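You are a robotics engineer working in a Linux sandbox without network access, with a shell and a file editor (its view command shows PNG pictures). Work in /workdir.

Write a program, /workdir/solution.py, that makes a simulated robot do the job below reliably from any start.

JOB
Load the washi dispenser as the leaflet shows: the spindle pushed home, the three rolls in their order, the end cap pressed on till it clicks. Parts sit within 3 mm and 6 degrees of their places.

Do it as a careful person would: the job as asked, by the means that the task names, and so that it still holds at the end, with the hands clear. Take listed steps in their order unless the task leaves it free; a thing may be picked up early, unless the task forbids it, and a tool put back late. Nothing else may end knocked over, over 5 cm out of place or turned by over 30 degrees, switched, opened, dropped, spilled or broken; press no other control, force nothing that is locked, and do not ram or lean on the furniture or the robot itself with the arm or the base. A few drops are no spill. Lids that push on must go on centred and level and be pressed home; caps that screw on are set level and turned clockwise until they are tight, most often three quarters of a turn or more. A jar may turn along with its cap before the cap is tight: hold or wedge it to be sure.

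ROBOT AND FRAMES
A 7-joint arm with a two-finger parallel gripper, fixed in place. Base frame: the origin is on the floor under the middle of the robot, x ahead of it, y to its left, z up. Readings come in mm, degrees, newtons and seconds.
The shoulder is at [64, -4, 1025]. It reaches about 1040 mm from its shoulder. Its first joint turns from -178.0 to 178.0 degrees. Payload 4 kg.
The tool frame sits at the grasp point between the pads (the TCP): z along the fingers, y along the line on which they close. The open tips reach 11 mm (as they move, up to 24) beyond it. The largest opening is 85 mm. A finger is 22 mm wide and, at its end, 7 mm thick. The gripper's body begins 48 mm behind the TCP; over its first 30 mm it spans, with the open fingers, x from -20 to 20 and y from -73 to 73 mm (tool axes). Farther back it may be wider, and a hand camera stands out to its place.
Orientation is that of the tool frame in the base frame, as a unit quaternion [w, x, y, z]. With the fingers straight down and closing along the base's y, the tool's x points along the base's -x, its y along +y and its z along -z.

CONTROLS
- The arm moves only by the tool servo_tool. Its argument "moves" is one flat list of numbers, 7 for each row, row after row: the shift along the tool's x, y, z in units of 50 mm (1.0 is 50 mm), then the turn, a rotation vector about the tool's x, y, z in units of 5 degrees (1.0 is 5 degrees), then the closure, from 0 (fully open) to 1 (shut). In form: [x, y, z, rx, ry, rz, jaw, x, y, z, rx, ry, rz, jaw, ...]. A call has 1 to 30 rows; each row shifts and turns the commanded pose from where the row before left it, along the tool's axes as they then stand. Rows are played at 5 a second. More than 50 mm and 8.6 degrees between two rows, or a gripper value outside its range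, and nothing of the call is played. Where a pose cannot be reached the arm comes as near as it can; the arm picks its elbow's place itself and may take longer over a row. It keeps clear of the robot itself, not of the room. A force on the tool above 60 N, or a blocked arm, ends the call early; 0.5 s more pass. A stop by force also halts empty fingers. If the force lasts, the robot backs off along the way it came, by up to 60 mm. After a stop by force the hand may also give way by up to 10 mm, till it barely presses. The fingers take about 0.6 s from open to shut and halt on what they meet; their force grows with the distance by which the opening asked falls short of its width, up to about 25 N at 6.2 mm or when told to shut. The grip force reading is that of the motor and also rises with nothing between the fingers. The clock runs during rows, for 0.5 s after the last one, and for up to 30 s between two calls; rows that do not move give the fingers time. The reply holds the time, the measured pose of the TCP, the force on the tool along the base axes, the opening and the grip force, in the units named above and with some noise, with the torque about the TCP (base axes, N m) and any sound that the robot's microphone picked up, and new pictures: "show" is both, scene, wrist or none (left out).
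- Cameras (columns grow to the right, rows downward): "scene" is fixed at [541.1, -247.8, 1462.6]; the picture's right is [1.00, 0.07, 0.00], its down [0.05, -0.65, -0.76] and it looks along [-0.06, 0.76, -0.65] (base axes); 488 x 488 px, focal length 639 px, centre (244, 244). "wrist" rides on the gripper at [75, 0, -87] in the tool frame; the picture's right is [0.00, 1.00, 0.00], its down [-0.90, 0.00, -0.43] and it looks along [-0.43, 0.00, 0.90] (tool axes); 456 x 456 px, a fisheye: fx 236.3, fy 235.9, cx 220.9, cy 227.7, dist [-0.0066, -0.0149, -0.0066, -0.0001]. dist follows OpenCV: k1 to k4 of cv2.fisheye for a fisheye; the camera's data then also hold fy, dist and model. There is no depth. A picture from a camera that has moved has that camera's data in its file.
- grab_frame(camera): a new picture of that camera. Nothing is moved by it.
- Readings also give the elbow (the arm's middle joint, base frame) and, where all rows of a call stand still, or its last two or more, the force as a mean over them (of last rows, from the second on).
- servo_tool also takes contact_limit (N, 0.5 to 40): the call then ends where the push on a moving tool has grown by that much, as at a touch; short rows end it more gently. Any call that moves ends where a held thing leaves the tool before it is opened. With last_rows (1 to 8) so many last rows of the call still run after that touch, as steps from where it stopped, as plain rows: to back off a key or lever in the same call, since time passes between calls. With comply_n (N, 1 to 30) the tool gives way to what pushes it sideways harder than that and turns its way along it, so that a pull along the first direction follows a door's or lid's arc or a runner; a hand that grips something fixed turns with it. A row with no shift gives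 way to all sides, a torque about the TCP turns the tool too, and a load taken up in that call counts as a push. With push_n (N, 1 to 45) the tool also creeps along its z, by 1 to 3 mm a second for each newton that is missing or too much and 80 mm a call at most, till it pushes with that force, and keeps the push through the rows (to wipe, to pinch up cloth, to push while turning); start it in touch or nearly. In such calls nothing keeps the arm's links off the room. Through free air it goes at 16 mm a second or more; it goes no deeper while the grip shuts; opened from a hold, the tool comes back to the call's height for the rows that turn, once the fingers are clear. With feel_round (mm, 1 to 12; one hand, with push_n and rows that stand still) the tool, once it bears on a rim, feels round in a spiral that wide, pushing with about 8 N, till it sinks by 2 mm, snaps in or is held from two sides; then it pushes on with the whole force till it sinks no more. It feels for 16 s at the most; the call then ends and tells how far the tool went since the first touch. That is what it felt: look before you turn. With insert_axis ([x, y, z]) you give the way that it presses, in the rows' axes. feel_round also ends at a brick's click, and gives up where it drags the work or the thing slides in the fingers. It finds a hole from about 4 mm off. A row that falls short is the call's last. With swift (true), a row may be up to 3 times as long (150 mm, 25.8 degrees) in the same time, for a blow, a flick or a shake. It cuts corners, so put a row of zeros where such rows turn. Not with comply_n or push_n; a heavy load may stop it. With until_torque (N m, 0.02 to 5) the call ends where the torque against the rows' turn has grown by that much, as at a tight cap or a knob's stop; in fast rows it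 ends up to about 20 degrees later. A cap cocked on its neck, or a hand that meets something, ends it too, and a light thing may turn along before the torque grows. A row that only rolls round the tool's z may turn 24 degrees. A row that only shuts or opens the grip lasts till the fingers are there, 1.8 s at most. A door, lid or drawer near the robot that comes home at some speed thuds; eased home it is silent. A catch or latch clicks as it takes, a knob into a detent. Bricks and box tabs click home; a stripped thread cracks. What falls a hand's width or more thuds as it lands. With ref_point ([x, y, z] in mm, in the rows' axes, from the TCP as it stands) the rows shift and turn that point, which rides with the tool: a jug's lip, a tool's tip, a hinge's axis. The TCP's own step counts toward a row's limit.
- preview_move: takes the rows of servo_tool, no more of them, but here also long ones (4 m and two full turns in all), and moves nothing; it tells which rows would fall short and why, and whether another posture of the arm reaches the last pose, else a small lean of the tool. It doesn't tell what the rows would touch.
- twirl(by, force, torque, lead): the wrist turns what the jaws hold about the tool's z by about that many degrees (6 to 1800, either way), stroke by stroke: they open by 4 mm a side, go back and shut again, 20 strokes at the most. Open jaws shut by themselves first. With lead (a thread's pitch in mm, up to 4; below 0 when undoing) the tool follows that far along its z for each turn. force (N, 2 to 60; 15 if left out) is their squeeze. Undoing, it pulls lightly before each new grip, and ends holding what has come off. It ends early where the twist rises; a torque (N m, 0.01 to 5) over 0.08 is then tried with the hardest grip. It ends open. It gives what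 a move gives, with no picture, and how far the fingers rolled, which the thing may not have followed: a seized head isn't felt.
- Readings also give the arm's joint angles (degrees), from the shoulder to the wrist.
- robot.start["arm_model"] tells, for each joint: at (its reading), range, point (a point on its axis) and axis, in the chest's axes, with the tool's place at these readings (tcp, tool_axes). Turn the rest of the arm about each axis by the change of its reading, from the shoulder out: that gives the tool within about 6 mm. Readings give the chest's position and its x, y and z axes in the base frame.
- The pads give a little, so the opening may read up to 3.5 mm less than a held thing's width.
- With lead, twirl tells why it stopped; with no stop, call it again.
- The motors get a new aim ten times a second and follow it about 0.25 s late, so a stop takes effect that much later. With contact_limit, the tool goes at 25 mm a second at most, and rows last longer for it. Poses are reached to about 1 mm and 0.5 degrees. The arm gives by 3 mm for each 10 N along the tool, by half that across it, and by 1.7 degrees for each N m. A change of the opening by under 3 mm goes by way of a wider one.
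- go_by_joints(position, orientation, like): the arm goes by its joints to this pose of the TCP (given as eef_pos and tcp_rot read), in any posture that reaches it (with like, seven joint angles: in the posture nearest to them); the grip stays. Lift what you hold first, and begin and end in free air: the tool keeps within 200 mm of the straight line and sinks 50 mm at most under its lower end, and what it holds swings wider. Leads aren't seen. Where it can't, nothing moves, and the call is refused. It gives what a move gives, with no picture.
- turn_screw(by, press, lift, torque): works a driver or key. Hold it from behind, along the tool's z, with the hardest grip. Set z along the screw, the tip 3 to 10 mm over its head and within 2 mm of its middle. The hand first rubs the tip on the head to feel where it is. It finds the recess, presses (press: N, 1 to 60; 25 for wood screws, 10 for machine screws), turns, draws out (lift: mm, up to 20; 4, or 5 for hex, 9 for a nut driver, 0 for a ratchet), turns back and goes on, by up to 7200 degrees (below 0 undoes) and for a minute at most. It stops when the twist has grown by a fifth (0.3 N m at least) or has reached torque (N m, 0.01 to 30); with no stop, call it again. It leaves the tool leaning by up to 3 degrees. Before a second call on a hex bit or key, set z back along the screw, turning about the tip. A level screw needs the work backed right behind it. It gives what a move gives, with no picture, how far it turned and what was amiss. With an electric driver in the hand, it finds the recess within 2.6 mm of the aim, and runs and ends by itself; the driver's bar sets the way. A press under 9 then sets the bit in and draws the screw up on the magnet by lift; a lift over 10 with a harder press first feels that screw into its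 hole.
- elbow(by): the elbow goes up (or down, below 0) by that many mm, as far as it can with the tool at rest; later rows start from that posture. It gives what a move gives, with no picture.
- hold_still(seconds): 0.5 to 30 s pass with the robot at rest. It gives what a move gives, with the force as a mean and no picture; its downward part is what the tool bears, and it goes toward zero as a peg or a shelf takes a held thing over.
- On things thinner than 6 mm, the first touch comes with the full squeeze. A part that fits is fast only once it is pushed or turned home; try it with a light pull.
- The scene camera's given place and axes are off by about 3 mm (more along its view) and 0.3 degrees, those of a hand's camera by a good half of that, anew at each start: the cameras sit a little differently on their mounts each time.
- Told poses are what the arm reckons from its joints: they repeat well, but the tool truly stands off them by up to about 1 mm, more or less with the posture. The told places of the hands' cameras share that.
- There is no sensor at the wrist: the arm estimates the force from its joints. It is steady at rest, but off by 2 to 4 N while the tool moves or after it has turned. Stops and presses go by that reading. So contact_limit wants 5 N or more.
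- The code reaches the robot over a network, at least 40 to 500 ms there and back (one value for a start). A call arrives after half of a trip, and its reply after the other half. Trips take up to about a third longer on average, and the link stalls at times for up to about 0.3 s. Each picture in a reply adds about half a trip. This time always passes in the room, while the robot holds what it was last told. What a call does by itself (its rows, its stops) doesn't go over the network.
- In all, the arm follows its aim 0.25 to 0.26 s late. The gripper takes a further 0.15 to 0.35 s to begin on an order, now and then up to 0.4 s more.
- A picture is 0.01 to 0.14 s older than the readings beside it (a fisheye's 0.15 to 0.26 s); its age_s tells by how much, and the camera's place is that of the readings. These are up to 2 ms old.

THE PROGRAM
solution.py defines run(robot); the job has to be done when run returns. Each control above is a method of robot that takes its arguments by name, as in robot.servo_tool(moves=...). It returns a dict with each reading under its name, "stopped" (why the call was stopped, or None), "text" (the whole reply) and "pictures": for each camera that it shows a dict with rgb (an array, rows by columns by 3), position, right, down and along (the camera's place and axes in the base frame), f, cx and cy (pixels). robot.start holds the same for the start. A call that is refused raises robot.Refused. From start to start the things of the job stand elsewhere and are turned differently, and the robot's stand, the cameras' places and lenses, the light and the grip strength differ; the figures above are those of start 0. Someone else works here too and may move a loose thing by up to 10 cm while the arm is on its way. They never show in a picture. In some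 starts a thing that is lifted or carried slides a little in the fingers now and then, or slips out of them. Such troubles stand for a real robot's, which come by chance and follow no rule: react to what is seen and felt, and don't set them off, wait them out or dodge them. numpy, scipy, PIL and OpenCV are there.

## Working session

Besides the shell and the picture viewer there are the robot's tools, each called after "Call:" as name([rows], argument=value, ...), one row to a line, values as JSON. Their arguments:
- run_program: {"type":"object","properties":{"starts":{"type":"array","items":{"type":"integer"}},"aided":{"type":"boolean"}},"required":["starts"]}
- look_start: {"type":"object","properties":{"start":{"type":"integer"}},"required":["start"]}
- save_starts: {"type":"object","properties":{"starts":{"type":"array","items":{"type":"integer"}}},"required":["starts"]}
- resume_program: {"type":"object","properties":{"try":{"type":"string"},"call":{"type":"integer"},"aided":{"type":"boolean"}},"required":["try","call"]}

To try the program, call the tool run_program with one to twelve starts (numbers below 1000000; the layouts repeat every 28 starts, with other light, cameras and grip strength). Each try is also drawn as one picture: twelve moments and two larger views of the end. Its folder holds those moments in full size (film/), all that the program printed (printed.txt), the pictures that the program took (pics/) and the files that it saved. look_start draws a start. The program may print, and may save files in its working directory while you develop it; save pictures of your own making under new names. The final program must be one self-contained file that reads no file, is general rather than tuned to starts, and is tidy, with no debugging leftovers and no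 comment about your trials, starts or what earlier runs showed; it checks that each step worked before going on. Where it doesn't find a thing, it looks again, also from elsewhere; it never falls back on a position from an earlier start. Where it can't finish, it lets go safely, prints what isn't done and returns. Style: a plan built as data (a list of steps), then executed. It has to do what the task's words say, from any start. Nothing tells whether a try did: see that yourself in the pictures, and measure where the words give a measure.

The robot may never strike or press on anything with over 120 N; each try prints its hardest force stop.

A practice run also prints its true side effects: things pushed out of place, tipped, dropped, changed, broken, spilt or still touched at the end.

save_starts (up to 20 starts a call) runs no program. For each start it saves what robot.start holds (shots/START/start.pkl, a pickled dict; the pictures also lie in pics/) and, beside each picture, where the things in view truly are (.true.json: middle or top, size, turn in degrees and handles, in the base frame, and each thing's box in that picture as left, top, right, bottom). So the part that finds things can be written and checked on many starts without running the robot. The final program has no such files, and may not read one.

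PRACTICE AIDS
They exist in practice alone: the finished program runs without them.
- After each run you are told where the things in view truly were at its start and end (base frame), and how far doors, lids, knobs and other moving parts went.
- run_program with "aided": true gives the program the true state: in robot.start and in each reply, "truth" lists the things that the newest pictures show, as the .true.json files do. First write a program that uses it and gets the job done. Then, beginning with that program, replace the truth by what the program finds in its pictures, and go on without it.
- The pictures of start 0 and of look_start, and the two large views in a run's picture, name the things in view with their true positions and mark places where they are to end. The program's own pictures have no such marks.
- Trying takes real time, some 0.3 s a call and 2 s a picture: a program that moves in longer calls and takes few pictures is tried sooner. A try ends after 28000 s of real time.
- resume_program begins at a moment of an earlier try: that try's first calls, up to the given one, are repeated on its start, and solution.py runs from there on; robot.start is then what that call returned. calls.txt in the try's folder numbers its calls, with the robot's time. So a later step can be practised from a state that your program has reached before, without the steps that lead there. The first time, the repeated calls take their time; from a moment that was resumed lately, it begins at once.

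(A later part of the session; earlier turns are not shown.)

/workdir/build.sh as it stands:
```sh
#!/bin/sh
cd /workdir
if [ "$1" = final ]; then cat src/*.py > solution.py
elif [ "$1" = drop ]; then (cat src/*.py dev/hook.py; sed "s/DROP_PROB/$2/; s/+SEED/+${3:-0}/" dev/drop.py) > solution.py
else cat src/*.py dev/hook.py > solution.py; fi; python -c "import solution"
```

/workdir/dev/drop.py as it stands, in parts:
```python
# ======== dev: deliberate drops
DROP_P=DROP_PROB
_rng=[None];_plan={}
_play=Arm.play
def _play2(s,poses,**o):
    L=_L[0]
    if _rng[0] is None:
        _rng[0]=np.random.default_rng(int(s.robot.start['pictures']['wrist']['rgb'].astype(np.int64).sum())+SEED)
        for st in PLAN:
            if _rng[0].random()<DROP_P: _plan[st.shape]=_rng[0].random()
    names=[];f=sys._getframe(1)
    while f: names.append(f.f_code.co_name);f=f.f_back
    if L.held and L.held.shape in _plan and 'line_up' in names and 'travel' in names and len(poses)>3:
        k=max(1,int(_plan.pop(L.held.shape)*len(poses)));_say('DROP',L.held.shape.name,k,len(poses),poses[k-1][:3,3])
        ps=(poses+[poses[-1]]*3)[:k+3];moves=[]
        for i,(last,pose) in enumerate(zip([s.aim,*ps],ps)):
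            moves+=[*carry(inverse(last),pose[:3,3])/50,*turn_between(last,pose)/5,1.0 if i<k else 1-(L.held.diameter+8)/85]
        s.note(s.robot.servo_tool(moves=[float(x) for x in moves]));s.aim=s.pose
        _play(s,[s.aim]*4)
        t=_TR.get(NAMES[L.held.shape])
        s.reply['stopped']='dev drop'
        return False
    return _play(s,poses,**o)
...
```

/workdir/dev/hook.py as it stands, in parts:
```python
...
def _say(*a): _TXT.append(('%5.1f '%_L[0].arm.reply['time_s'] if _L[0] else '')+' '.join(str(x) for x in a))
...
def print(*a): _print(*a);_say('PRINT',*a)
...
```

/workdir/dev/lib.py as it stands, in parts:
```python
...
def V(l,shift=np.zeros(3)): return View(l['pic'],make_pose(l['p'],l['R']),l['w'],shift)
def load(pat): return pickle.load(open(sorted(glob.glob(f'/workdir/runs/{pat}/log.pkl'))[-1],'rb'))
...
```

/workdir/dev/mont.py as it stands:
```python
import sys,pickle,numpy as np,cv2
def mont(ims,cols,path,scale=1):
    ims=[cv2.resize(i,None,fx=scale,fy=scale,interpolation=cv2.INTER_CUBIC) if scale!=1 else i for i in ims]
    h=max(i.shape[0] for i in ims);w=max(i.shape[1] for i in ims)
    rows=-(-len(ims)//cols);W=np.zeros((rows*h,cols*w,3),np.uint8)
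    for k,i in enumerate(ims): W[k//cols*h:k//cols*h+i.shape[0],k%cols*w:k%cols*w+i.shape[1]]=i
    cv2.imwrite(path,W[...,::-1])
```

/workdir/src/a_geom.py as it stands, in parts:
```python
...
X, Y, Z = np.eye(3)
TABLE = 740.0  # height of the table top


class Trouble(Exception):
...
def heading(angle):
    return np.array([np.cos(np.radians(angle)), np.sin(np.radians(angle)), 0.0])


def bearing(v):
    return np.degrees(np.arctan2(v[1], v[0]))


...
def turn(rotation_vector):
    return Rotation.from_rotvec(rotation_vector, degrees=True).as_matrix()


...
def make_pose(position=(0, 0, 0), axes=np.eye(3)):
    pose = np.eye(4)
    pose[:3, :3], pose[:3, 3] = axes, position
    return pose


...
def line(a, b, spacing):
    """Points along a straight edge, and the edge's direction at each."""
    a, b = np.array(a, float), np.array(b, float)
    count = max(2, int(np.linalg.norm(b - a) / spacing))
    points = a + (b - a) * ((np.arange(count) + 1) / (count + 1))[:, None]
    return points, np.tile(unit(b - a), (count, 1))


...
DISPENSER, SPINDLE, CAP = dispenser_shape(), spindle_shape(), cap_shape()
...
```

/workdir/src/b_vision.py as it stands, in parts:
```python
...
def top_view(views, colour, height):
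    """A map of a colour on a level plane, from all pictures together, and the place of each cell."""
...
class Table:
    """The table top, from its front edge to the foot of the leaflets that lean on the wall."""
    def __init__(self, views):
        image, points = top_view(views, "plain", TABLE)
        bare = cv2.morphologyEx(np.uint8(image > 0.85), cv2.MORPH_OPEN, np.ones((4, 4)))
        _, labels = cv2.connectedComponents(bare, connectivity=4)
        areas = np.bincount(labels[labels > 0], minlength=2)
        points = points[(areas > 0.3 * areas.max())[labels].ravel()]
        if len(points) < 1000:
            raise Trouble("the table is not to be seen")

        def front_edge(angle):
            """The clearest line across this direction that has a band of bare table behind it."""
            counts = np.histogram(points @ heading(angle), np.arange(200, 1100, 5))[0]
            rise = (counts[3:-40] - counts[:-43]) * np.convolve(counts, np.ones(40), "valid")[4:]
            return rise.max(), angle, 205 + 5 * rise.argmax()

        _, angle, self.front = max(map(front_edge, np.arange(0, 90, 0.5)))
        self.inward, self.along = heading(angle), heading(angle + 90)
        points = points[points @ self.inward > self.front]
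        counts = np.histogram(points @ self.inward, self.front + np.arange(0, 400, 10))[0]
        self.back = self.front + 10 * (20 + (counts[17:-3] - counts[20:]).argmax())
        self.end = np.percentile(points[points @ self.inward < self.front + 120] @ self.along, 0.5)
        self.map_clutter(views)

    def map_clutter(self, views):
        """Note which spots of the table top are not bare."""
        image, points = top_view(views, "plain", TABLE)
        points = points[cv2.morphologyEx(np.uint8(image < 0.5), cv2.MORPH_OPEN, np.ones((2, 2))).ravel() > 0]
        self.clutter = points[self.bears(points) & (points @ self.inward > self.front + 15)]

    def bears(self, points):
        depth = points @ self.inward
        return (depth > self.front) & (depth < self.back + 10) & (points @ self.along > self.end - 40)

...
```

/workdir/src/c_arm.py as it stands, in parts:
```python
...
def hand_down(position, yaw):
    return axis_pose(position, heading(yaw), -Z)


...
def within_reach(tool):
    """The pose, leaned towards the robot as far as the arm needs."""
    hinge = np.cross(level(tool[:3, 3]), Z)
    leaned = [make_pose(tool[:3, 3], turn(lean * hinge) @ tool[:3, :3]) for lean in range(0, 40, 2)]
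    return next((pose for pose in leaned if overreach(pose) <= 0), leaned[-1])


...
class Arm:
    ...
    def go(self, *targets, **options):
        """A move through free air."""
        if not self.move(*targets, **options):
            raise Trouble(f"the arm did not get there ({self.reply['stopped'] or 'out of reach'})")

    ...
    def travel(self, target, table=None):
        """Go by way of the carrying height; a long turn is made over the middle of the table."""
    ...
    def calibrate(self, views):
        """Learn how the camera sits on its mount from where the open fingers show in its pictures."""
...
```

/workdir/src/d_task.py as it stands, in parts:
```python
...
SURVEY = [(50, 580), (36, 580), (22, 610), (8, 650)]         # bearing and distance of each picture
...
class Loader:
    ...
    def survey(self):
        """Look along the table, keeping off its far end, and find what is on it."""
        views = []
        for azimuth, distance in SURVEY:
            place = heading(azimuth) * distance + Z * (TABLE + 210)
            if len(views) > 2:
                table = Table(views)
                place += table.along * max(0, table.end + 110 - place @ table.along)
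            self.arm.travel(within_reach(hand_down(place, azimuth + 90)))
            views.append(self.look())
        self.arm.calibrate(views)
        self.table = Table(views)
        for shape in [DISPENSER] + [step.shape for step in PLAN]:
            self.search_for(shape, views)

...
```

Call:
run_program(starts=[8,9,10], aided=true)

```text
start 8: the program ran to its end; ended at 913 s after 357 calls; force stops 0; side effects: wd spindle on the floor; picture: runs/017_start8/film.png
truly, at the start (base frame, mm): washi dispenser middle [406.0, 490.0, 780.0], turned 142.0 degrees; wooden spindle middle [770.0, 187.0, 760.0], turned 68.0 degrees; pink washi roll middle [616.0, 357.0, 767.0], turned -136.0 degrees; green washi roll middle [624.0, 197.0, 767.0], turned 43.0 degrees; purple washi roll middle [586.0, 237.0, 767.0], turned 43.0 degrees; end cap middle [652.0, 317.0, 767.0], turned 44.0 degrees; purple bead middle [292.0, 566.0, 757.0], turned -45.0 degrees; knurled end knob middle [332.0, 606.0, 758.0], turned -135.0 degrees; leaflet middle [667.0, 522.0, 883.0], turned -45.0 degrees; roll rest middle [606.0, 218.0, 745.0], turned -47.0 degrees; gold spacer middle [259.0, 599.0, 754.0], turned -45.0 degrees; roll rest middle [634.0, 337.0, 745.0], turned -46.0 degrees; bead board middle [279.0, 619.0, 748.0], turned -45.0 degrees; green bead middle [299.0, 639.0, 757.0], turned -45.0 degrees
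truly, at the end (base frame, mm): washi dispenser middle [406.0, 490.0, 780.0], turned 142.0 degrees; wooden spindle middle [1003.0, 36.0, 12.0], turned -140.0 degrees; pink washi roll middle [616.0, 357.0, 767.0], turned -136.0 degrees; green washi roll middle [624.0, 197.0, 767.0], turned 43.0 degrees; purple washi roll middle [586.0, 237.0, 767.0], turned 43.0 degrees; end cap middle [652.0, 317.0, 767.0], turned 44.0 degrees; gold spacer middle [259.0, 599.0, 754.0], turned -45.0 degrees; purple bead middle [292.0, 566.0, 757.0], turned -45.0 degrees; heart bead middle [227.0, 631.0, 760.0], turned -45.0 degrees; green bead middle [299.0, 639.0, 757.0], turned -45.0 degrees; knurled end knob middle [332.0, 606.0, 758.0], turned -135.0 degrees; bead board middle [279.0, 619.0, 748.0], turned -45.0 degrees; gold spacer middle [266.0, 671.0, 754.0], turned -45.0 degrees; marble pen holder middle [184.0, 735.0, 762.0], turned -45.0 degrees; leaflet middle [328.0, 879.0, 883.0], turned -45.0 degrees; pen barrel middle [59.0, 839.0, 761.0], turned 135.0 degrees
spindle: the arm did not get there (dev drop)
spindle: it could not be made out clearly
spindle: it could not be made out clearly
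spindle: it could not be made out clearly
spindle: it could not be made out clearly
spindle: the spindle is nowhere to be seen
spindle: the spindle is nowhere to be seen
spindle: the spindle is nowhere to be seen
Not loaded: spindle, pink roll, green roll, purple roll, end cap

start 9: the program ran to its end; ended at 673 s after 312 calls; force stops 0; side effects: wd green on the floor; picture: runs/017_start9/film.png
truly, at the start (base frame, mm): washi dispenser middle [550.0, 379.0, 780.0], turned 130.0 degrees; wooden spindle middle [757.0, 169.0, 760.0], turned 22.0 degrees; pink washi roll middle [661.0, 335.0, 767.0], turned -141.0 degrees; green washi roll middle [607.0, 198.0, 767.0], turned 43.0 degrees; purple washi roll middle [570.0, 238.0, 767.0], turned 43.0 degrees; end cap middle [694.0, 291.0, 767.0], turned 39.0 degrees; roll rest middle [589.0, 219.0, 745.0], turned -47.0 degrees; spindle rest middle [760.0, 164.0, 745.0], turned -68.0 degrees; roll rest middle [677.0, 313.0, 745.0], turned -51.0 degrees; thick catalogue middle [733.0, -344.0, 896.0], turned -135.0 degrees; thick catalogue middle [697.0, -381.0, 896.0], turned -135.0 degrees
truly, at the end (base frame, mm): washi dispenser middle [551.0, 380.0, 780.0], turned 130.0 degrees; green washi roll middle [-68.0, 303.0, 19.0], turned 56.0 degrees; end cap middle [695.0, 292.0, 767.0], turned -141.0 degrees; purple bead middle [292.0, 566.0, 757.0], turned -45.0 degrees; gold spacer middle [259.0, 599.0, 754.0], turned -45.0 degrees; green bead middle [299.0, 639.0, 757.0], turned -45.0 degrees; knurled end knob middle [332.0, 606.0, 758.0], turned -135.0 degrees; heart bead middle [227.0, 631.0, 760.0], turned -45.0 degrees; bead board middle [279.0, 619.0, 748.0], turned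 -45.0 degrees; gold spacer middle [266.0, 671.0, 754.0], turned -45.0 degrees; marble pen holder middle [184.0, 735.0, 762.0], turned -45.0 degrees; leaflet middle [328.0, 879.0, 883.0], turned -45.0 degrees; leaflet middle [656.0, 527.0, 883.0], turned -42.0 degrees; pen barrel middle [59.0, 839.0, 761.0], turned 135.0 degrees; pen rest middle [39.0, 859.0, 750.0], turned -45.0 degrees
spindle: the arm did not get there (dev drop)
green roll: the arm did not get there (dev drop)
green roll: the green roll is nowhere to be seen
green roll: the green roll is nowhere to be seen
green roll: the green roll is nowhere to be seen
green roll: the green roll is nowhere to be seen
green roll: the green roll is nowhere to be seen
green roll: the green roll is nowhere to be seen
green roll: the green roll is nowhere to be seen
Not loaded: green roll, purple roll, end cap

start 10: the program ran to its end; ended at 374 s after 201 calls; force stops 0; side effects: none; picture: runs/017_start10/film.png
truly, at the start (base frame, mm): washi dispenser middle [505.0, 293.0, 780.0], turned 82.0 degrees; wooden spindle middle [675.0, 41.0, 760.0], turned 57.0 degrees; pink washi roll middle [638.0, 235.0, 767.0], turned -128.0 degrees; green washi roll middle [615.0, 168.0, 767.0], turned 46.0 degrees; purple washi roll middle [576.0, 206.0, 767.0], turned 46.0 degrees; end cap middle [680.0, 200.0, 767.0], turned 51.0 degrees; roll rest middle [596.0, 188.0, 745.0], turned -44.0 degrees; spindle rest middle [680.0, 38.0, 745.0], turned -33.0 degrees; roll rest middle [659.0, 217.0, 745.0], turned -38.0 degrees
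truly, at the end (base frame, mm): washi dispenser middle [505.0, 293.0, 780.0], turned 82.0 degrees; wooden spindle middle [675.0, 41.0, 760.0], turned 57.0 degrees; pink washi roll middle [638.0, 235.0, 767.0], turned -128.0 degrees; green washi roll middle [615.0, 168.0, 767.0], turned 46.0 degrees; purple washi roll middle [576.0, 206.0, 767.0], turned 46.0 degrees; end cap middle [680.0, 200.0, 767.0], turned 51.0 degrees; heart bead middle [227.0, 561.0, 760.0], turned -45.0 degrees; gold spacer middle [259.0, 528.0, 754.0], turned -45.0 degrees; green bead middle [299.0, 568.0, 757.0], turned -45.0 degrees; gold spacer middle [266.0, 600.0, 754.0], turned -45.0 degrees; bead board middle [279.0, 548.0, 748.0], turned -45.0 degrees; purple bead middle [292.0, 496.0, 757.0], turned -45.0 degrees; knurled end knob middle [332.0, 535.0, 758.0], turned -135.0 degrees; marble pen holder middle [184.0, 665.0, 762.0], turned -45.0 degrees; leaflet middle [328.0, 809.0, 883.0], turned -45.0 degrees; pen barrel middle [59.0, 768.0, 761.0], turned 135.0 degrees
spindle: the dispenser is nowhere to be seen
spindle: the dispenser is nowhere to be seen
spindle: the dispenser is nowhere to be seen
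spindle: the dispenser is nowhere to be seen
spindle: the dispenser is nowhere to be seen
spindle: the dispenser is nowhere to be seen
spindle: the dispenser is nowhere to be seen
spindle: the dispenser is nowhere to be seen
Not loaded: spindle, pink roll, green roll, purple roll, end cap
```

```bash
cd /workdir; for s in 8 9 10; do echo == $s; grep -E "DROP|FIND|PICKED|SETDOWN|stop:|PRINT|cpu|table" runs/017_start$s/dev.txt | cut -c1-200 | head -24; done; head -24 runs/017_start10/dev.txt | cut -c1-200
```

```text
== 8
 14.6 table 45.0 505 775 -505 [ 0.6 -0.1  0.7]
 52.3 PICKED spindle sense +1 tilt 12 pred [ 11.  72. -30.] w 23.6 q [ 18.  70.  36.  33. -46.  78. -20.]
 52.3 DROP spindle 2 30 [775.6 176.  854.4]
 56.1    stop: None thud [-1.3  1.5 -0.9]
 56.1 PRINT spindle: the arm did not get there (dev drop)
 94.5 FIND spindle (array([789.8,  47.1, 760.4]), array([ 0.7, -0.7,  0. ])) true [1003.0, 36.0, 12.0]
131.6 FIND spindle (array([758.2, 204.3, 752.1]), array([ 0.9, -0.4,  0. ])) true [1003.0, 36.0, 12.0]
178.5 FIND spindle (array([602.7, 347.6, 757.2]), array([ 0.8, -0.6, -0. ])) true [1003.0, 36.0, 12.0]
212.4 FIND spindle (array([788.9, 191.7, 750.5]), array([-0.9,  0.4,  0. ])) true [1003.0, 36.0, 12.0]
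246.4 FIND spindle (array([757. , 204.7, 751.5]), array([ 0.9, -0.4,  0. ])) true [1003.0, 36.0, 12.0]
280.8 FIND spindle (array([598.8, 240.3, 761.2]), array([ 0.7, -0.7, -0. ])) true [1003.0, 36.0, 12.0]
286.2 PRINT spindle: it could not be made out clearly
319.7 FIND spindle (array([752.2, 205.7, 760.9]), array([ 0.9, -0.4,  0. ])) true [1003.0, 36.0, 12.0]
366.0 FIND spindle (array([809.3,  26.4, 758. ]), array([-0.7,  0.7, -0. ])) true [1003.0, 36.0, 12.0]
400.9 PRINT spindle: it could not be made out clearly
438.4 FIND spindle (array([812.4,  21.7, 758.8]), array([-0.7,  0.7, -0. ])) true [1003.0, 36.0, 12.0]
481.5 FIND spindle (array([630.2, 206.9, 750.2]), array([-0.7,  0.7, -0. ])) true [1003.0, 36.0, 12.0]
520.6 PRINT spindle: it could not be made out clearly
586.4 PRINT spindle: it could not be made out clearly
649.0 FIND spindle False true [1003.0, 36.0, 12.0]
649.0 PRINT spindle: the spindle is nowhere to be seen
708.0 FIND spindle (array([781.5, 169.9, 763.5]), array([-0.9,  0.5,  0. ])) true [1003.0, 36.0, 12.0]
748.1 FIND spindle (array([815.6,  17.6, 751. ]), array([-0.7,  0.7, -0. ])) true [1003.0, 36.0, 12.0]
811.2 FIND spindle False true [1003.0, 36.0, 12.0]
== 9
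 17.4 table 45.0 505 775 -507 [0.9 1.8 0.1]
 50.6 PICKED spindle sense -1 tilt 4 pred [  2.  74. 100.] w 23.9 q [  6.  69. -27.  34.  24.  76.  92.]
 50.6 DROP spindle 8 30 [693.3 173.6 875. ]
 53.6    stop: None thud [-1.3 -0.6 -0.2]
 55.8 PRINT spindle: the arm did not get there (dev drop)
 92.6 FIND spindle (array([665.8, 221. , 752.8]), array([-0.4, -0.9,  0. ])) true [659.0, 204.0, 752.0]
111.8 PICKED spindle sense -1 tilt 20 pred [12. 99. 53.] w 23.6 q [  8.  77. -26.  21.  11. 100.  48.]
143.6    stop: stopped in row 7: the force on the tool changed by as much as was aske  [-0.5  2.  -0.6]
145.4    stop: stopped in row 3: the force on the tool changed by as much as was aske  [ 0.1  1.  -0.4]
171.4 PICKED pink roll sense -1 tilt 12 pred [  2.  50. -80.] w 37.2 q [ 31.  55.   5.  64.  -8.  50. -76.]
229.3 PICKED green roll sense -1 tilt 1 pred [  1.  56. -69.] w 37.2 q [ 24.  49.   6.  75.  -5.  56. -65.]
229.3 DROP green roll 9 12 [533.3 360.5 875. ]
234.6    stop: None thud [-1.3  0.2  0.6]
234.6 PRINT green roll: the arm did not get there (dev drop)
297.6 FIND green roll False true [-68.0, 303.0, 19.0]
297.6 PRINT green roll: the green roll is nowhere to be seen
358.9 FIND green roll False true [-68.0, 303.0, 19.0]
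358.9 PRINT green roll: the green roll is nowhere to be seen
420.5 FIND green roll False true [-68.0, 303.0, 19.0]
420.5 PRINT green roll: the green roll is nowhere to be seen
483.0 FIND green roll False true [-68.0, 303.0, 19.0]
483.0 PRINT green roll: the green roll is nowhere to be seen
544.4 FIND green roll False true [-68.0, 303.0, 19.0]
544.4 PRINT green roll: the green roll is nowhere to be seen
== 10
 15.8 table 45.0 460 730 -137 [ 2.  0. -1.]
 61.6 FIND dispenser False true [505.0, 293.0, 780.0]
 61.6 PRINT spindle: the dispenser is nowhere to be seen
106.2 FIND dispenser False true [505.0, 293.0, 780.0]
106.2 PRINT spindle: the dispenser is nowhere to be seen
150.4 FIND dispenser False true [505.0, 293.0, 780.0]
150.4 PRINT spindle: the dispenser is nowhere to be seen
194.7 FIND dispenser False true [505.0, 293.0, 780.0]
194.7 PRINT spindle: the dispenser is nowhere to be seen
238.2 FIND dispenser False true [505.0, 293.0, 780.0]
238.2 PRINT spindle: the dispenser is nowhere to be seen
282.8 FIND dispenser False true [505.0, 293.0, 780.0]
282.8 PRINT spindle: the dispenser is nowhere to be seen
326.6 FIND dispenser False true [505.0, 293.0, 780.0]
326.6 PRINT spindle: the dispenser is nowhere to be seen
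371.1 FIND dispenser False true [505.0, 293.0, 780.0]
371.1 PRINT spindle: the dispenser is nowhere to be seen
374.4 PRINT Not loaded: spindle, pink roll, green roll, purple roll, end cap
374.4 cpu 50 [array([-218.2, -215.9,  -38. ]), array([ -13.2, -152.3,  -31. ]), array([ -82.8, -138.8,  -31. ]), array([-50.6, -94.9, -31. ]), array([ -42. , -198.7,  -31. ])]
 15.8 #3 search dispenser 0.14[205 497 797] 0.13[531 590 801] 0.09[553 572 803]
 15.8 #3 search spindle 0.35[320 509 753] 0.35[320 509 753] 0.35[243 580 764]
 15.8 #3 search pink roll 0.20[219 566 761] 0.16[235 558 759] 0.15[238 556 766]
 15.8 #3 search green roll 0.13[296 578 768] 0.13[314 565 766] 0.13[296 581 760]
 15.8 #3 search purple roll 0.14[303 492 755] 0.13[304 492 760] 0.13[309 499 760]
 15.8 #3 search end cap 0.56[433 624 755] 0.53[429 621 765] 0.52[428 621 766]
 15.8 table 45.0 460 730 -137 [ 2.  0. -1.]
 39.5 #9 search dispenser 0.12[298 814 796] 0.12[530 595 798] 0.12[216 487 796]
 61.6 #15 search dispenser 0.13[539 587 801] 0.12[287 811 794] 0.12[527 596 803]
 61.6 FIND dispenser False true [505.0, 293.0, 780.0]
 61.6 PRINT spindle: the dispenser is nowhere to be seen
 84.1 #21 search dispenser 0.15[288 825 792] 0.12[532 597 798] 0.11[216 488 796]
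106.2 #27 search dispenser 0.13[538 586 804] 0.12[527 596 803] 0.11[286 808 796]
106.2 FIND dispenser False true [505.0, 293.0, 780.0]
106.2 PRINT spindle: the dispenser is nowhere to be seen
128.6 #33 search dispenser 0.15[288 826 791] 0.12[299 814 795] 0.12[531 595 798]
150.4 #39 search dispenser 0.13[537 586 803] 0.12[618 509 801] 0.12[522 595 810]
150.4 FIND dispenser False true [505.0, 293.0, 780.0]
150.4 PRINT spindle: the dispenser is nowhere to be seen
172.5 #45 search dispenser 0.15[288 825 793] 0.13[295 816 796] 0.13[530 595 798]
194.7 #51 search dispenser 0.12[538 586 803] 0.12[522 595 808] 0.12[618 509 801]
194.7 FIND dispenser False true [505.0, 293.0, 780.0]
194.7 PRINT spindle: the dispenser is nowhere to be seen
216.7 #57 search dispenser 0.12[530 596 799] 0.11[623 490 796] 0.11[216 487 795]
```

View /workdir/runs/017_start10/film.png

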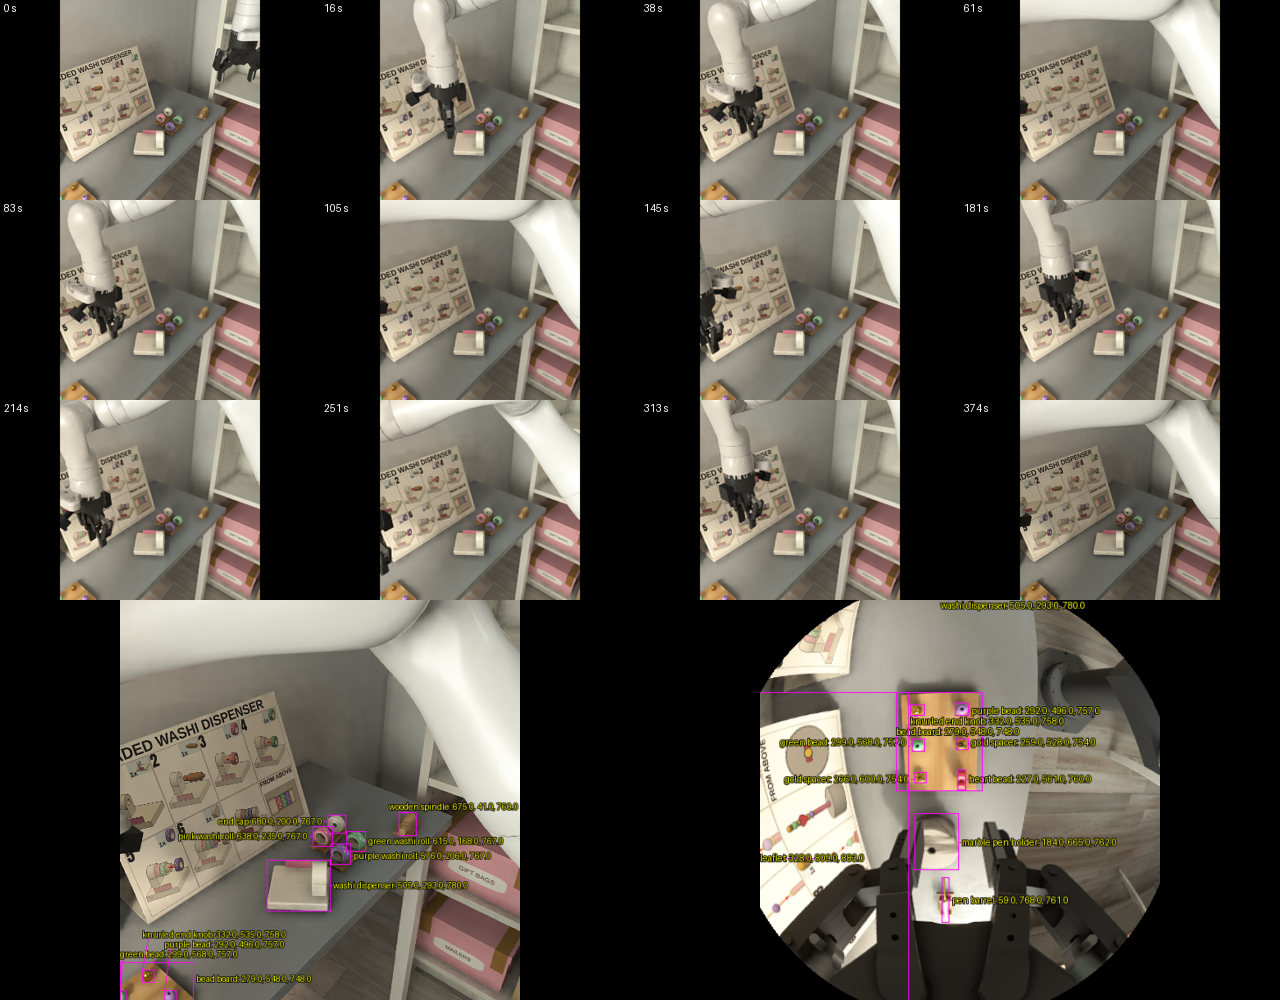

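```bash
cd /workdir; cat dev/lib.py; cat dev/t5.py; ls runs/*/log.pkl | wc -l
```

```text
import sys,glob,pickle,numpy as np,cv2
sys.path.insert(0,'/workdir/dev')
from mont import mont
exec(''.join(open(f).read() for f in sorted(glob.glob('/workdir/src/*.py'))),globals())
np.set_printoptions(precision=2, suppress=True, linewidth=200)
def V(l,shift=np.zeros(3)): return View(l['pic'],make_pose(l['p'],l['R']),l['w'],shift)
def load(pat): return pickle.load(open(sorted(glob.glob(f'/workdir/runs/{pat}/log.pkl'))[-1],'rb'))
NAMES={DISPENSER:'washi dispenser',SPINDLE:'wooden spindle',PINK:'pink washi roll',GREEN:'green washi roll',PURPLE:'purple washi roll',CAP:'end cap'}
def tpose(T,sh):
    t=T[NAMES[sh]];c=np.array(t['centre'],float)
    if sh is DISPENSER: return axis_pose(c-25.7*heading(t['yaw'])+12.5*heading(t['yaw']+90)+Z*18,heading(t['yaw']))
    a=heading(t['yaw']-90)
    return axis_pose(c-a*(18 if sh is SPINDLE else 0),a)
def draw(v,items,box=None,S=3,others=(),size=None):
    if box is None:
        c=v.project(items[0][1][None,:3,3])[0].astype(int);h=size or 60
        c=c.clip(h,455-h);box=[c[0]-h,c[1]-h,c[0]+h,c[1]+h]
    box=np.array(box)
    im=cv2.resize(v.rgb[box[1]:box[3],box[0]:box[2]].astype(np.uint8),None,fx=S,fy=S,interpolation=cv2.INTER_CUBIC)
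    for sh,pose in items:
        _,uv,n,_=v.outline(sh,pose,others)
        if len(uv)<2: continue
        off,ok=nearest_edges(v.edge_image(sh.shading),uv,n,1.5)
        for q,k in zip(uv,ok&(abs(off)<.8)): cv2.circle(im,tuple(np.round((q-box[:2]+.5)*S-.5).astype(int)),1,(0,255,0) if k else (255,0,0),-1)
    return im
def calib(l):
    v=V(l);pose,sup=fit(v.hand,[v],v.tool,[3,3,3,.01,.01,.01],reach=6);return -carry(inverse(v.tool),pose[:3,3])
def perr(sh,pose,T):
    a=angle_between(pose[:3,0],T[:3,0])
    if 'roll' in sh.name: a=min(a,180-a)
    return np.linalg.norm(pose[:3,3]-T[:3,3]),a
from lib import *
import time
for f in sorted(glob.glob('/workdir/runs/008*/log.pkl')):
    L=pickle.load(open(f,'rb'))[:3];c=calib(L[0]);vs=[V(l,c) for l in L];T=L[-1]['truth'];t0=time.time()
    s=f[-10:-8];tb=Table(vs);le=T.get('leaflet')
    print(s,'n %.1f front %.0f back %.0f end %.0f'%(bearing(tb.inward),tb.front,tb.back,tb.end),le and (le['yaw']+90,round(np.array(le['centre'])@heading(le['yaw']+90)-72)))
    for sh in NAMES:
        r=search(sh,vs,tb);t=tpose(T,sh)
        sp=spots_of_colour(vs,tb,sh.mark[0],TABLE+sh.lies[0][1]+sh.mark[1][2],sh.mark[2]);d=np.linalg.norm(sp-carry(t,np.array(sh.mark[1])),axis=1)
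        bad=[a for a,p in r if perr(sh,p,t)[0]>40]+[0]
        print(sh.name[:3],'#%d %2.0f'%(d.argmin(),d.min()),'%.2f %1.0f %1.0f'%(r[0][0],*perr(sh,r[0][1],t)),'%.2f'%bad[0],end=' | ' if sh is not CAP else '\n')
36
```

```bash
cd /workdir/dev; cat mont.py; cat > t20.py <<'E'
from lib import *
L=load('017_start10')[:4];vs=[V(l) for l in L]
ims=[v.rgb.astype(np.uint8) for v in vs]
for n in (3,4):
    im,p=top_view(vs[:n],'plain',TABLE);im=np.uint8(np.clip(im,0,1)*255)[::-1]
    ims.append(cv2.resize(np.dstack([im]*3),(456,456),interpolation=cv2.INTER_NEAREST))
    t=Table(vs[:n]);print(n,t.front,t.back,t.end,L[n-1]['p'])
cv2.imwrite('/workdir/v/a.png',np.vstack([np.hstack(ims[:3]),np.hstack(ims[3:])])[...,::-1])
E
python t20.py
```

```text
import sys,pickle,numpy as np,cv2
def mont(ims,cols,path,scale=1):
    ims=[cv2.resize(i,None,fx=scale,fy=scale,interpolation=cv2.INTER_CUBIC) if scale!=1 else i for i in ims]
    h=max(i.shape[0] for i in ims);w=max(i.shape[1] for i in ims)
    rows=-(-len(ims)//cols);W=np.zeros((rows*h,cols*w,3),np.uint8)
    for k,i in enumerate(ims): W[k//cols*h:k//cols*h+i.shape[0],k%cols*w:k%cols*w+i.shape[1]]=i
    cv2.imwrite(path,W[...,::-1])
3 455 715 -120.20815280171304 [566.2 228.2 950.2]
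4 460 730 -137.17871555019016 [374.7 359.8 950.5]
```

View /workdir/v/a.png

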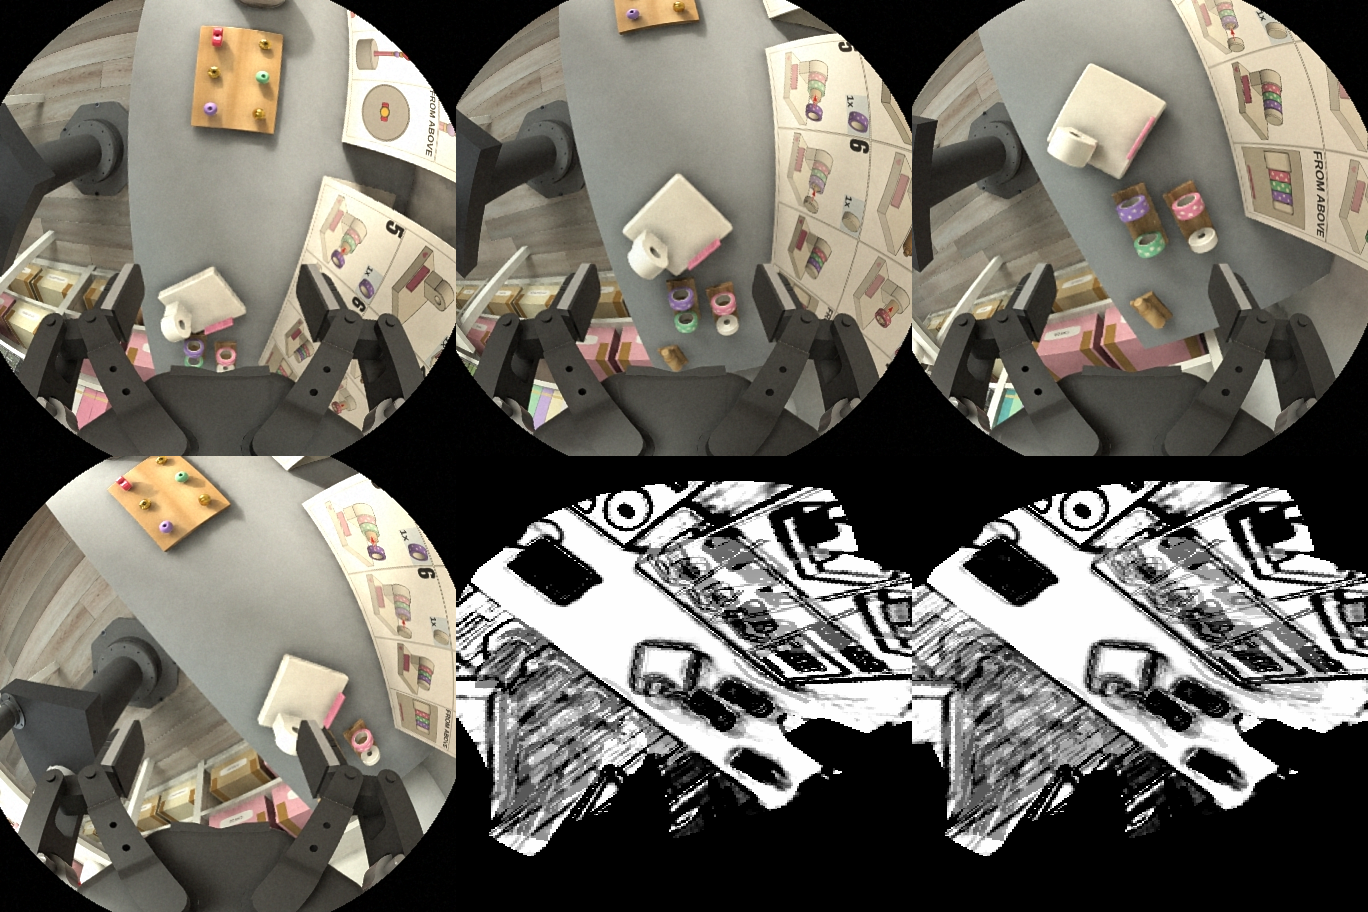

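```bash
cd /workdir/dev; cat > t21.py <<'E'
from lib import *
seen=set();ims=[]
for f in sorted(glob.glob('/workdir/runs/*/log.pkl'))[::-1]:
    s=int(f.split('start')[1].split('/')[0])%28
    if s in seen: continue
    try:
        L=pickle.load(open(f,'rb'));L=[l for l in L[:4] if l.get('tag','survey') in('survey',)] or L[:3]
        vs=[V(l) for l in L[:3]];t=Table(vs)
    except Exception as e: continue
    seen.add(s)
    im,p=top_view(vs,'plain',TABLE)
    u,v=np.meshgrid(np.arange(-700,300,4.),np.arange(t.front+330,t.front-40,-4.))
    P=u[...,None]*t.along+v[...,None]*t.inward
    m=cv2.remap(im.astype(np.float32),((P[...,0]-100)/4).astype(np.float32),((P[...,1]+350)/4).astype(np.float32),cv2.INTER_LINEAR)
    m=np.dstack([np.uint8(m.clip(0,1)*255)]*3).copy();x=int((t.end+700)/4);cv2.line(m,(x,0),(x,100),(255,0,0));cv2.putText(m,str(s),(2,12),0,.45,(255,255,0))
    ims.append(m);print(s,t.front,round(t.end),end=' | ')
mont(ims,4,'/workdir/v/a.png',1.3)
E
python t21.py
```

```text
9 505 -511 | 8 505 -507 | 10 455 -120 | 7 410 -553 | 6 455 -601 | 3 500 -508 | 13 460 -502 | 5 505 -428 | 4 500 -401 | 2 455 -595 | 1 460 -460 | 26 460 -553 | 19 505 -502 | 0 550 -452 | 15 690 6 | 
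```

View /workdir/v/a.png

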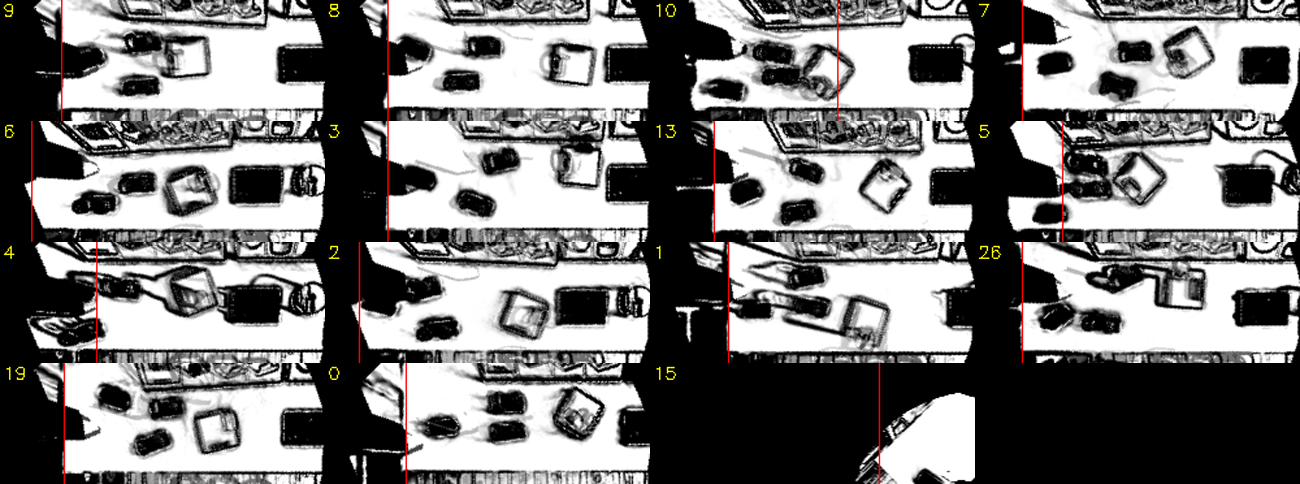

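```bash
cd /workdir; python - <<'E'
s=open('src/b_vision.py').read()
old=s[s.index('        image, points = top_view(views, "plain", TABLE)\n        bare'):s.index('        if len(points) < 1000:')]
new='''        image, cells = top_view(views, "plain", TABLE)
        bare = cv2.morphologyEx(np.uint8(image > 0.85), cv2.MORPH_OPEN, np.ones((4, 4)))
        _, labels = cv2.connectedComponents(bare, connectivity=4)
        areas = np.bincount(labels[labels > 0], minlength=2)
        points = cells[(areas > 0.3 * areas.max())[labels].ravel()]
'''
s=s.replace(old,new)
s=s.replace('''        self.end = np.percentile(points[points @ self.inward < self.front + 120] @ self.along, 0.5)
''','''        points = cells[(bare.ravel() > 0) & (np.abs(cells @ self.inward - self.front - 65) < 55)]
        self.end = np.percentile(points @ self.along, 0.7)
''')
open('src/b_vision.py','w').write(s)
E
cd dev; sed -i "s/ims.append(m);print(s,t.front,round(t.end),end=' | ')/ims.append(m);t4=Table([V(l) for l in L]);print(s,t.front,t.back,round(t.end),round(t4.end),end=' | ')/" t21.py; python t21.py; cat ../dev/t5.py >/dev/null; python - <<'E'
import json,glob
for s in range(28):
    T=json.load(open(glob.glob(f'/workdir/shots/{s}/pics/*scene*.true.json')[0]))
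    T=T if isinstance(T,list) else T.get('things',T)
    a=[(t['name'],round((t['centre'][1]-t['centre'][0])*.7071),round((t['centre'][1]+t['centre'][0])*.7071)) for t in T if t['name'] in('wooden spindle','washi dispenser')]
    print(s,[x[1:] for x in a],end=' ')
E
```

```text
9 505 775 -511 -505 | 8 505 775 -505 -505 | 10 455 715 -564 -564 | 7 410 690 -550 -751 | 6 455 695 -598 -655 | 3 500 780 -505 -508 | 13 460 690 -502 -714 | 5 505 775 -590 -595 | 4 500 700 -587 -601 | 2 455 735 -593 -652 | 1 460 740 -457 -683 | 26 460 740 -553 -734 | 19 505 775 -499 -502 | 0 550 820 -449 -740 | 15 690 930 10 10 | 0 [(81, 725), (-332, 685)] 1 [(-37, 547), (-364, 581)] 2 [(-87, 564), (-517, 588)] 3 [(83, 687), (-401, 647)] 4 [(-99, 675), (-442, 677)] 5 [(-197, 656), (-460, 549)] 6 [(-113, 570), (-501, 658)] 7 [(-42, 577), (-443, 539)] 8 [(59, 634), (-412, 677)] 9 [(-121, 657), (-416, 655)] 10 [(-150, 564), (-448, 506)] 11 [(-141, 535), (-553, 501)] 12 [(20, 585), (-447, 566)] 13 [(24, 587), (-398, 571)] 14 [(-29, 695), (-407, 623)] 15 [(43, 658), (-344, 571)] 16 [(21, 585), (-368, 505)] 17 [(-100, 620), (-443, 735)] 18 [(-3, 600), (-399, 585)] 19 [(-34, 625), (-344, 725)] 20 [(-168, 626), (-446, 695)] 21 [(-120, 560), (-413, 532)] 22 [(53, 661), (-284, 612)] 23 [(-156, 658), (-443, 578)] 24 [(-140, 585), (-443, 639)] 25 [(-88, 595), (-383, 566)] 26 [(-52, 645), (-437, 561)] 27 [(-79, 624), (-369, 523)] 
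```

```bash
cd /workdir; python - <<'E'
s=open('src/b_vision.py').read()
s=s.replace('''        points = cells[(bare.ravel() > 0) & (np.abs(cells @ self.inward - self.front - 65) < 55)]
        self.end = np.percentile(points @ self.along, 0.7)
''','''        points = cells[(bare.ravel() > 0) & (np.abs(cells @ self.inward - self.front - 100) < 90)]
        counts = np.histogram(-points @ self.along, np.arange(0, 900, 8))[0]
        self.end = -8 * (counts < 4).argmax()
''')
open('src/b_vision.py','w').write(s)
E
cd dev; python t21.py
```

```text
9 505 775 -520 -520 | 8 505 775 -520 -520 | 10 455 715 -576 -576 | 7 410 690 -560 -568 | 6 455 695 -624 -672 | 3 500 780 -512 -520 | 13 460 690 -512 -512 | 5 505 775 -456 -608 | 4 500 700 -416 -656 | 2 455 735 -616 -664 | 1 460 740 -464 -464 | 26 460 740 -568 -664 | 19 505 775 -512 -512 | 0 550 820 -464 -464 | 15 690 930 0 0 | 
```

```bash
cd /workdir; for k in 8 12; do sed -i -E "s/\(counts < [0-9]+\)\.argmax/(counts < $k).argmax/" src/b_vision.py; (cd dev; python t21.py; echo); done
```

```text
9 505 775 -520 -512 | 8 505 775 -512 -512 | 10 455 715 -208 -200 | 7 410 690 -560 -560 | 6 455 695 -624 -664 | 3 500 780 -512 -512 | 13 460 690 -512 -512 | 5 505 775 -448 -608 | 4 500 700 -416 -432 | 2 455 735 -608 -664 | 1 460 740 -64 -464 | 26 460 740 -560 -568 | 19 505 775 -512 -512 | 0 550 820 -464 -464 | 15 690 930 0 0 | 
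9 505 775 -520 -512 | 8 505 775 -512 -512 | 10 455 715 -192 -192 | 7 410 690 -208 -560 | 6 455 695 -160 -664 | 3 500 780 -512 -512 | 13 460 690 -512 -512 | 5 505 775 -448 -608 | 4 500 700 -416 -416 | 2 455 735 -608 -664 | 1 460 740 -64 -64 | 26 460 740 -560 -568 | 19 505 775 -504 -512 | 0 550 820 -464 -464 | 15 690 930 0 0 | 
```

```bash
cd /workdir; python - <<'E'
s=open('src/b_vision.py').read()
a=s.index('        points = points[points @ self.inward > self.front]\n');b=s.index('    def map_clutter')
s=s[:a]+'''        self.back = self.front + TABLE_DEPTH
        strip = cells[(bare.ravel() > 0) & (np.abs(cells @ self.inward - self.front - 65) < 55)]
        self.end = np.percentile(strip @ self.along, 0.7)
        self.map_clutter(views)

'''+s[b:]
s=s.replace("(points @ self.along > self.end - 40)","(points @ self.along > self.end - 70)").replace("(depth < self.back + 10)","(depth < self.back + 15)")
open('src/b_vision.py','w').write(s)
s=open('src/a_geom.py').read()
s=s.replace("TABLE = 740.0  # height of the table top\n","TABLE = 740.0        # height of the table top\nTABLE_DEPTH = 272.0  # from its front edge to the foot of the leaflets\n")
open('src/a_geom.py','w').write(s)
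s=open('src/d_task.py').read()
a=s.index('        views = []\n        for azimuth, distance in SURVEY');b=s.index('        for shape in [DISPENSER] + [step')
s=s[:a]+'''        def look_from(place):
            self.arm.travel(within_reach(hand_down(place + Z * (TABLE + 210), bearing(place) + 90)))
            return self.look()

        *first, last = (heading(azimuth) * distance for azimuth, distance in SURVEY)
        views = [look_from(place) for place in first]
        self.table = table = Table(views)
        views.append(look_from(last + table.along * max(0, table.end + 110 - last @ table.along)))
        self.arm.calibrate(views)
        table.map_clutter(views)
'''+s[b:]
s=s.replace('''and find what is on it."""
        def look''','''and find what is on it."""
        def look''')
open('src/d_task.py','w').write(s)
s=open('dev/drop.py').read()
s=s.replace("""        ps=(poses""","""        if _rng[0].random()<TILT_P:
            _play(s,poses[:k]);tb=L.table;p=s.aim[:3,3].copy();dep=p@tb.inward-tb.front;p+=tb.inward*(np.clip(dep,90,170)-dep)
            if np.linalg.norm((p-L.poses[DISPENSER][:3,3])[:2])>130: p[2]=TABLE+85
            pl=_plan.copy();_plan.clear()
            s.go(make_pose(p,s.aim[:3,:3])@make_pose(axes=turn(Y*_rng[0].choice([-1,1])*(12 if L.held.shape is SPINDLE else 33))));_plan.update(pl)
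            poses=[s.aim];k=1;_say('  tilted',p)
        ps=(poses""").replace("DROP_P=DROP_PROB","DROP_P=DROP_PROB;TILT_P=0.8")
open('dev/drop.py','w').write(s)
E
cd dev; sed -i 's/print(s,t.front,t.back,round(t.end),round(t4.end)/print(s,t.front,bearing(t.inward).round(1),round(t.end)/' t21.py; python t21.py; cd ..; ./build.sh drop 0.5
```

```text
9 505 45.0 -511 | 8 505 45.0 -505 | 10 455 45.0 -564 | 7 410 45.0 -550 | 6 455 45.0 -598 | 3 500 45.0 -505 | 13 460 45.0 -502 | 5 505 45.0 -590 | 4 500 45.0 -587 | 2 455 45.0 -593 | 1 460 45.0 -457 | 26 460 45.0 -553 | 19 505 45.0 -499 | 0 550 45.0 -449 | 15 690 0.0 10 | 
```

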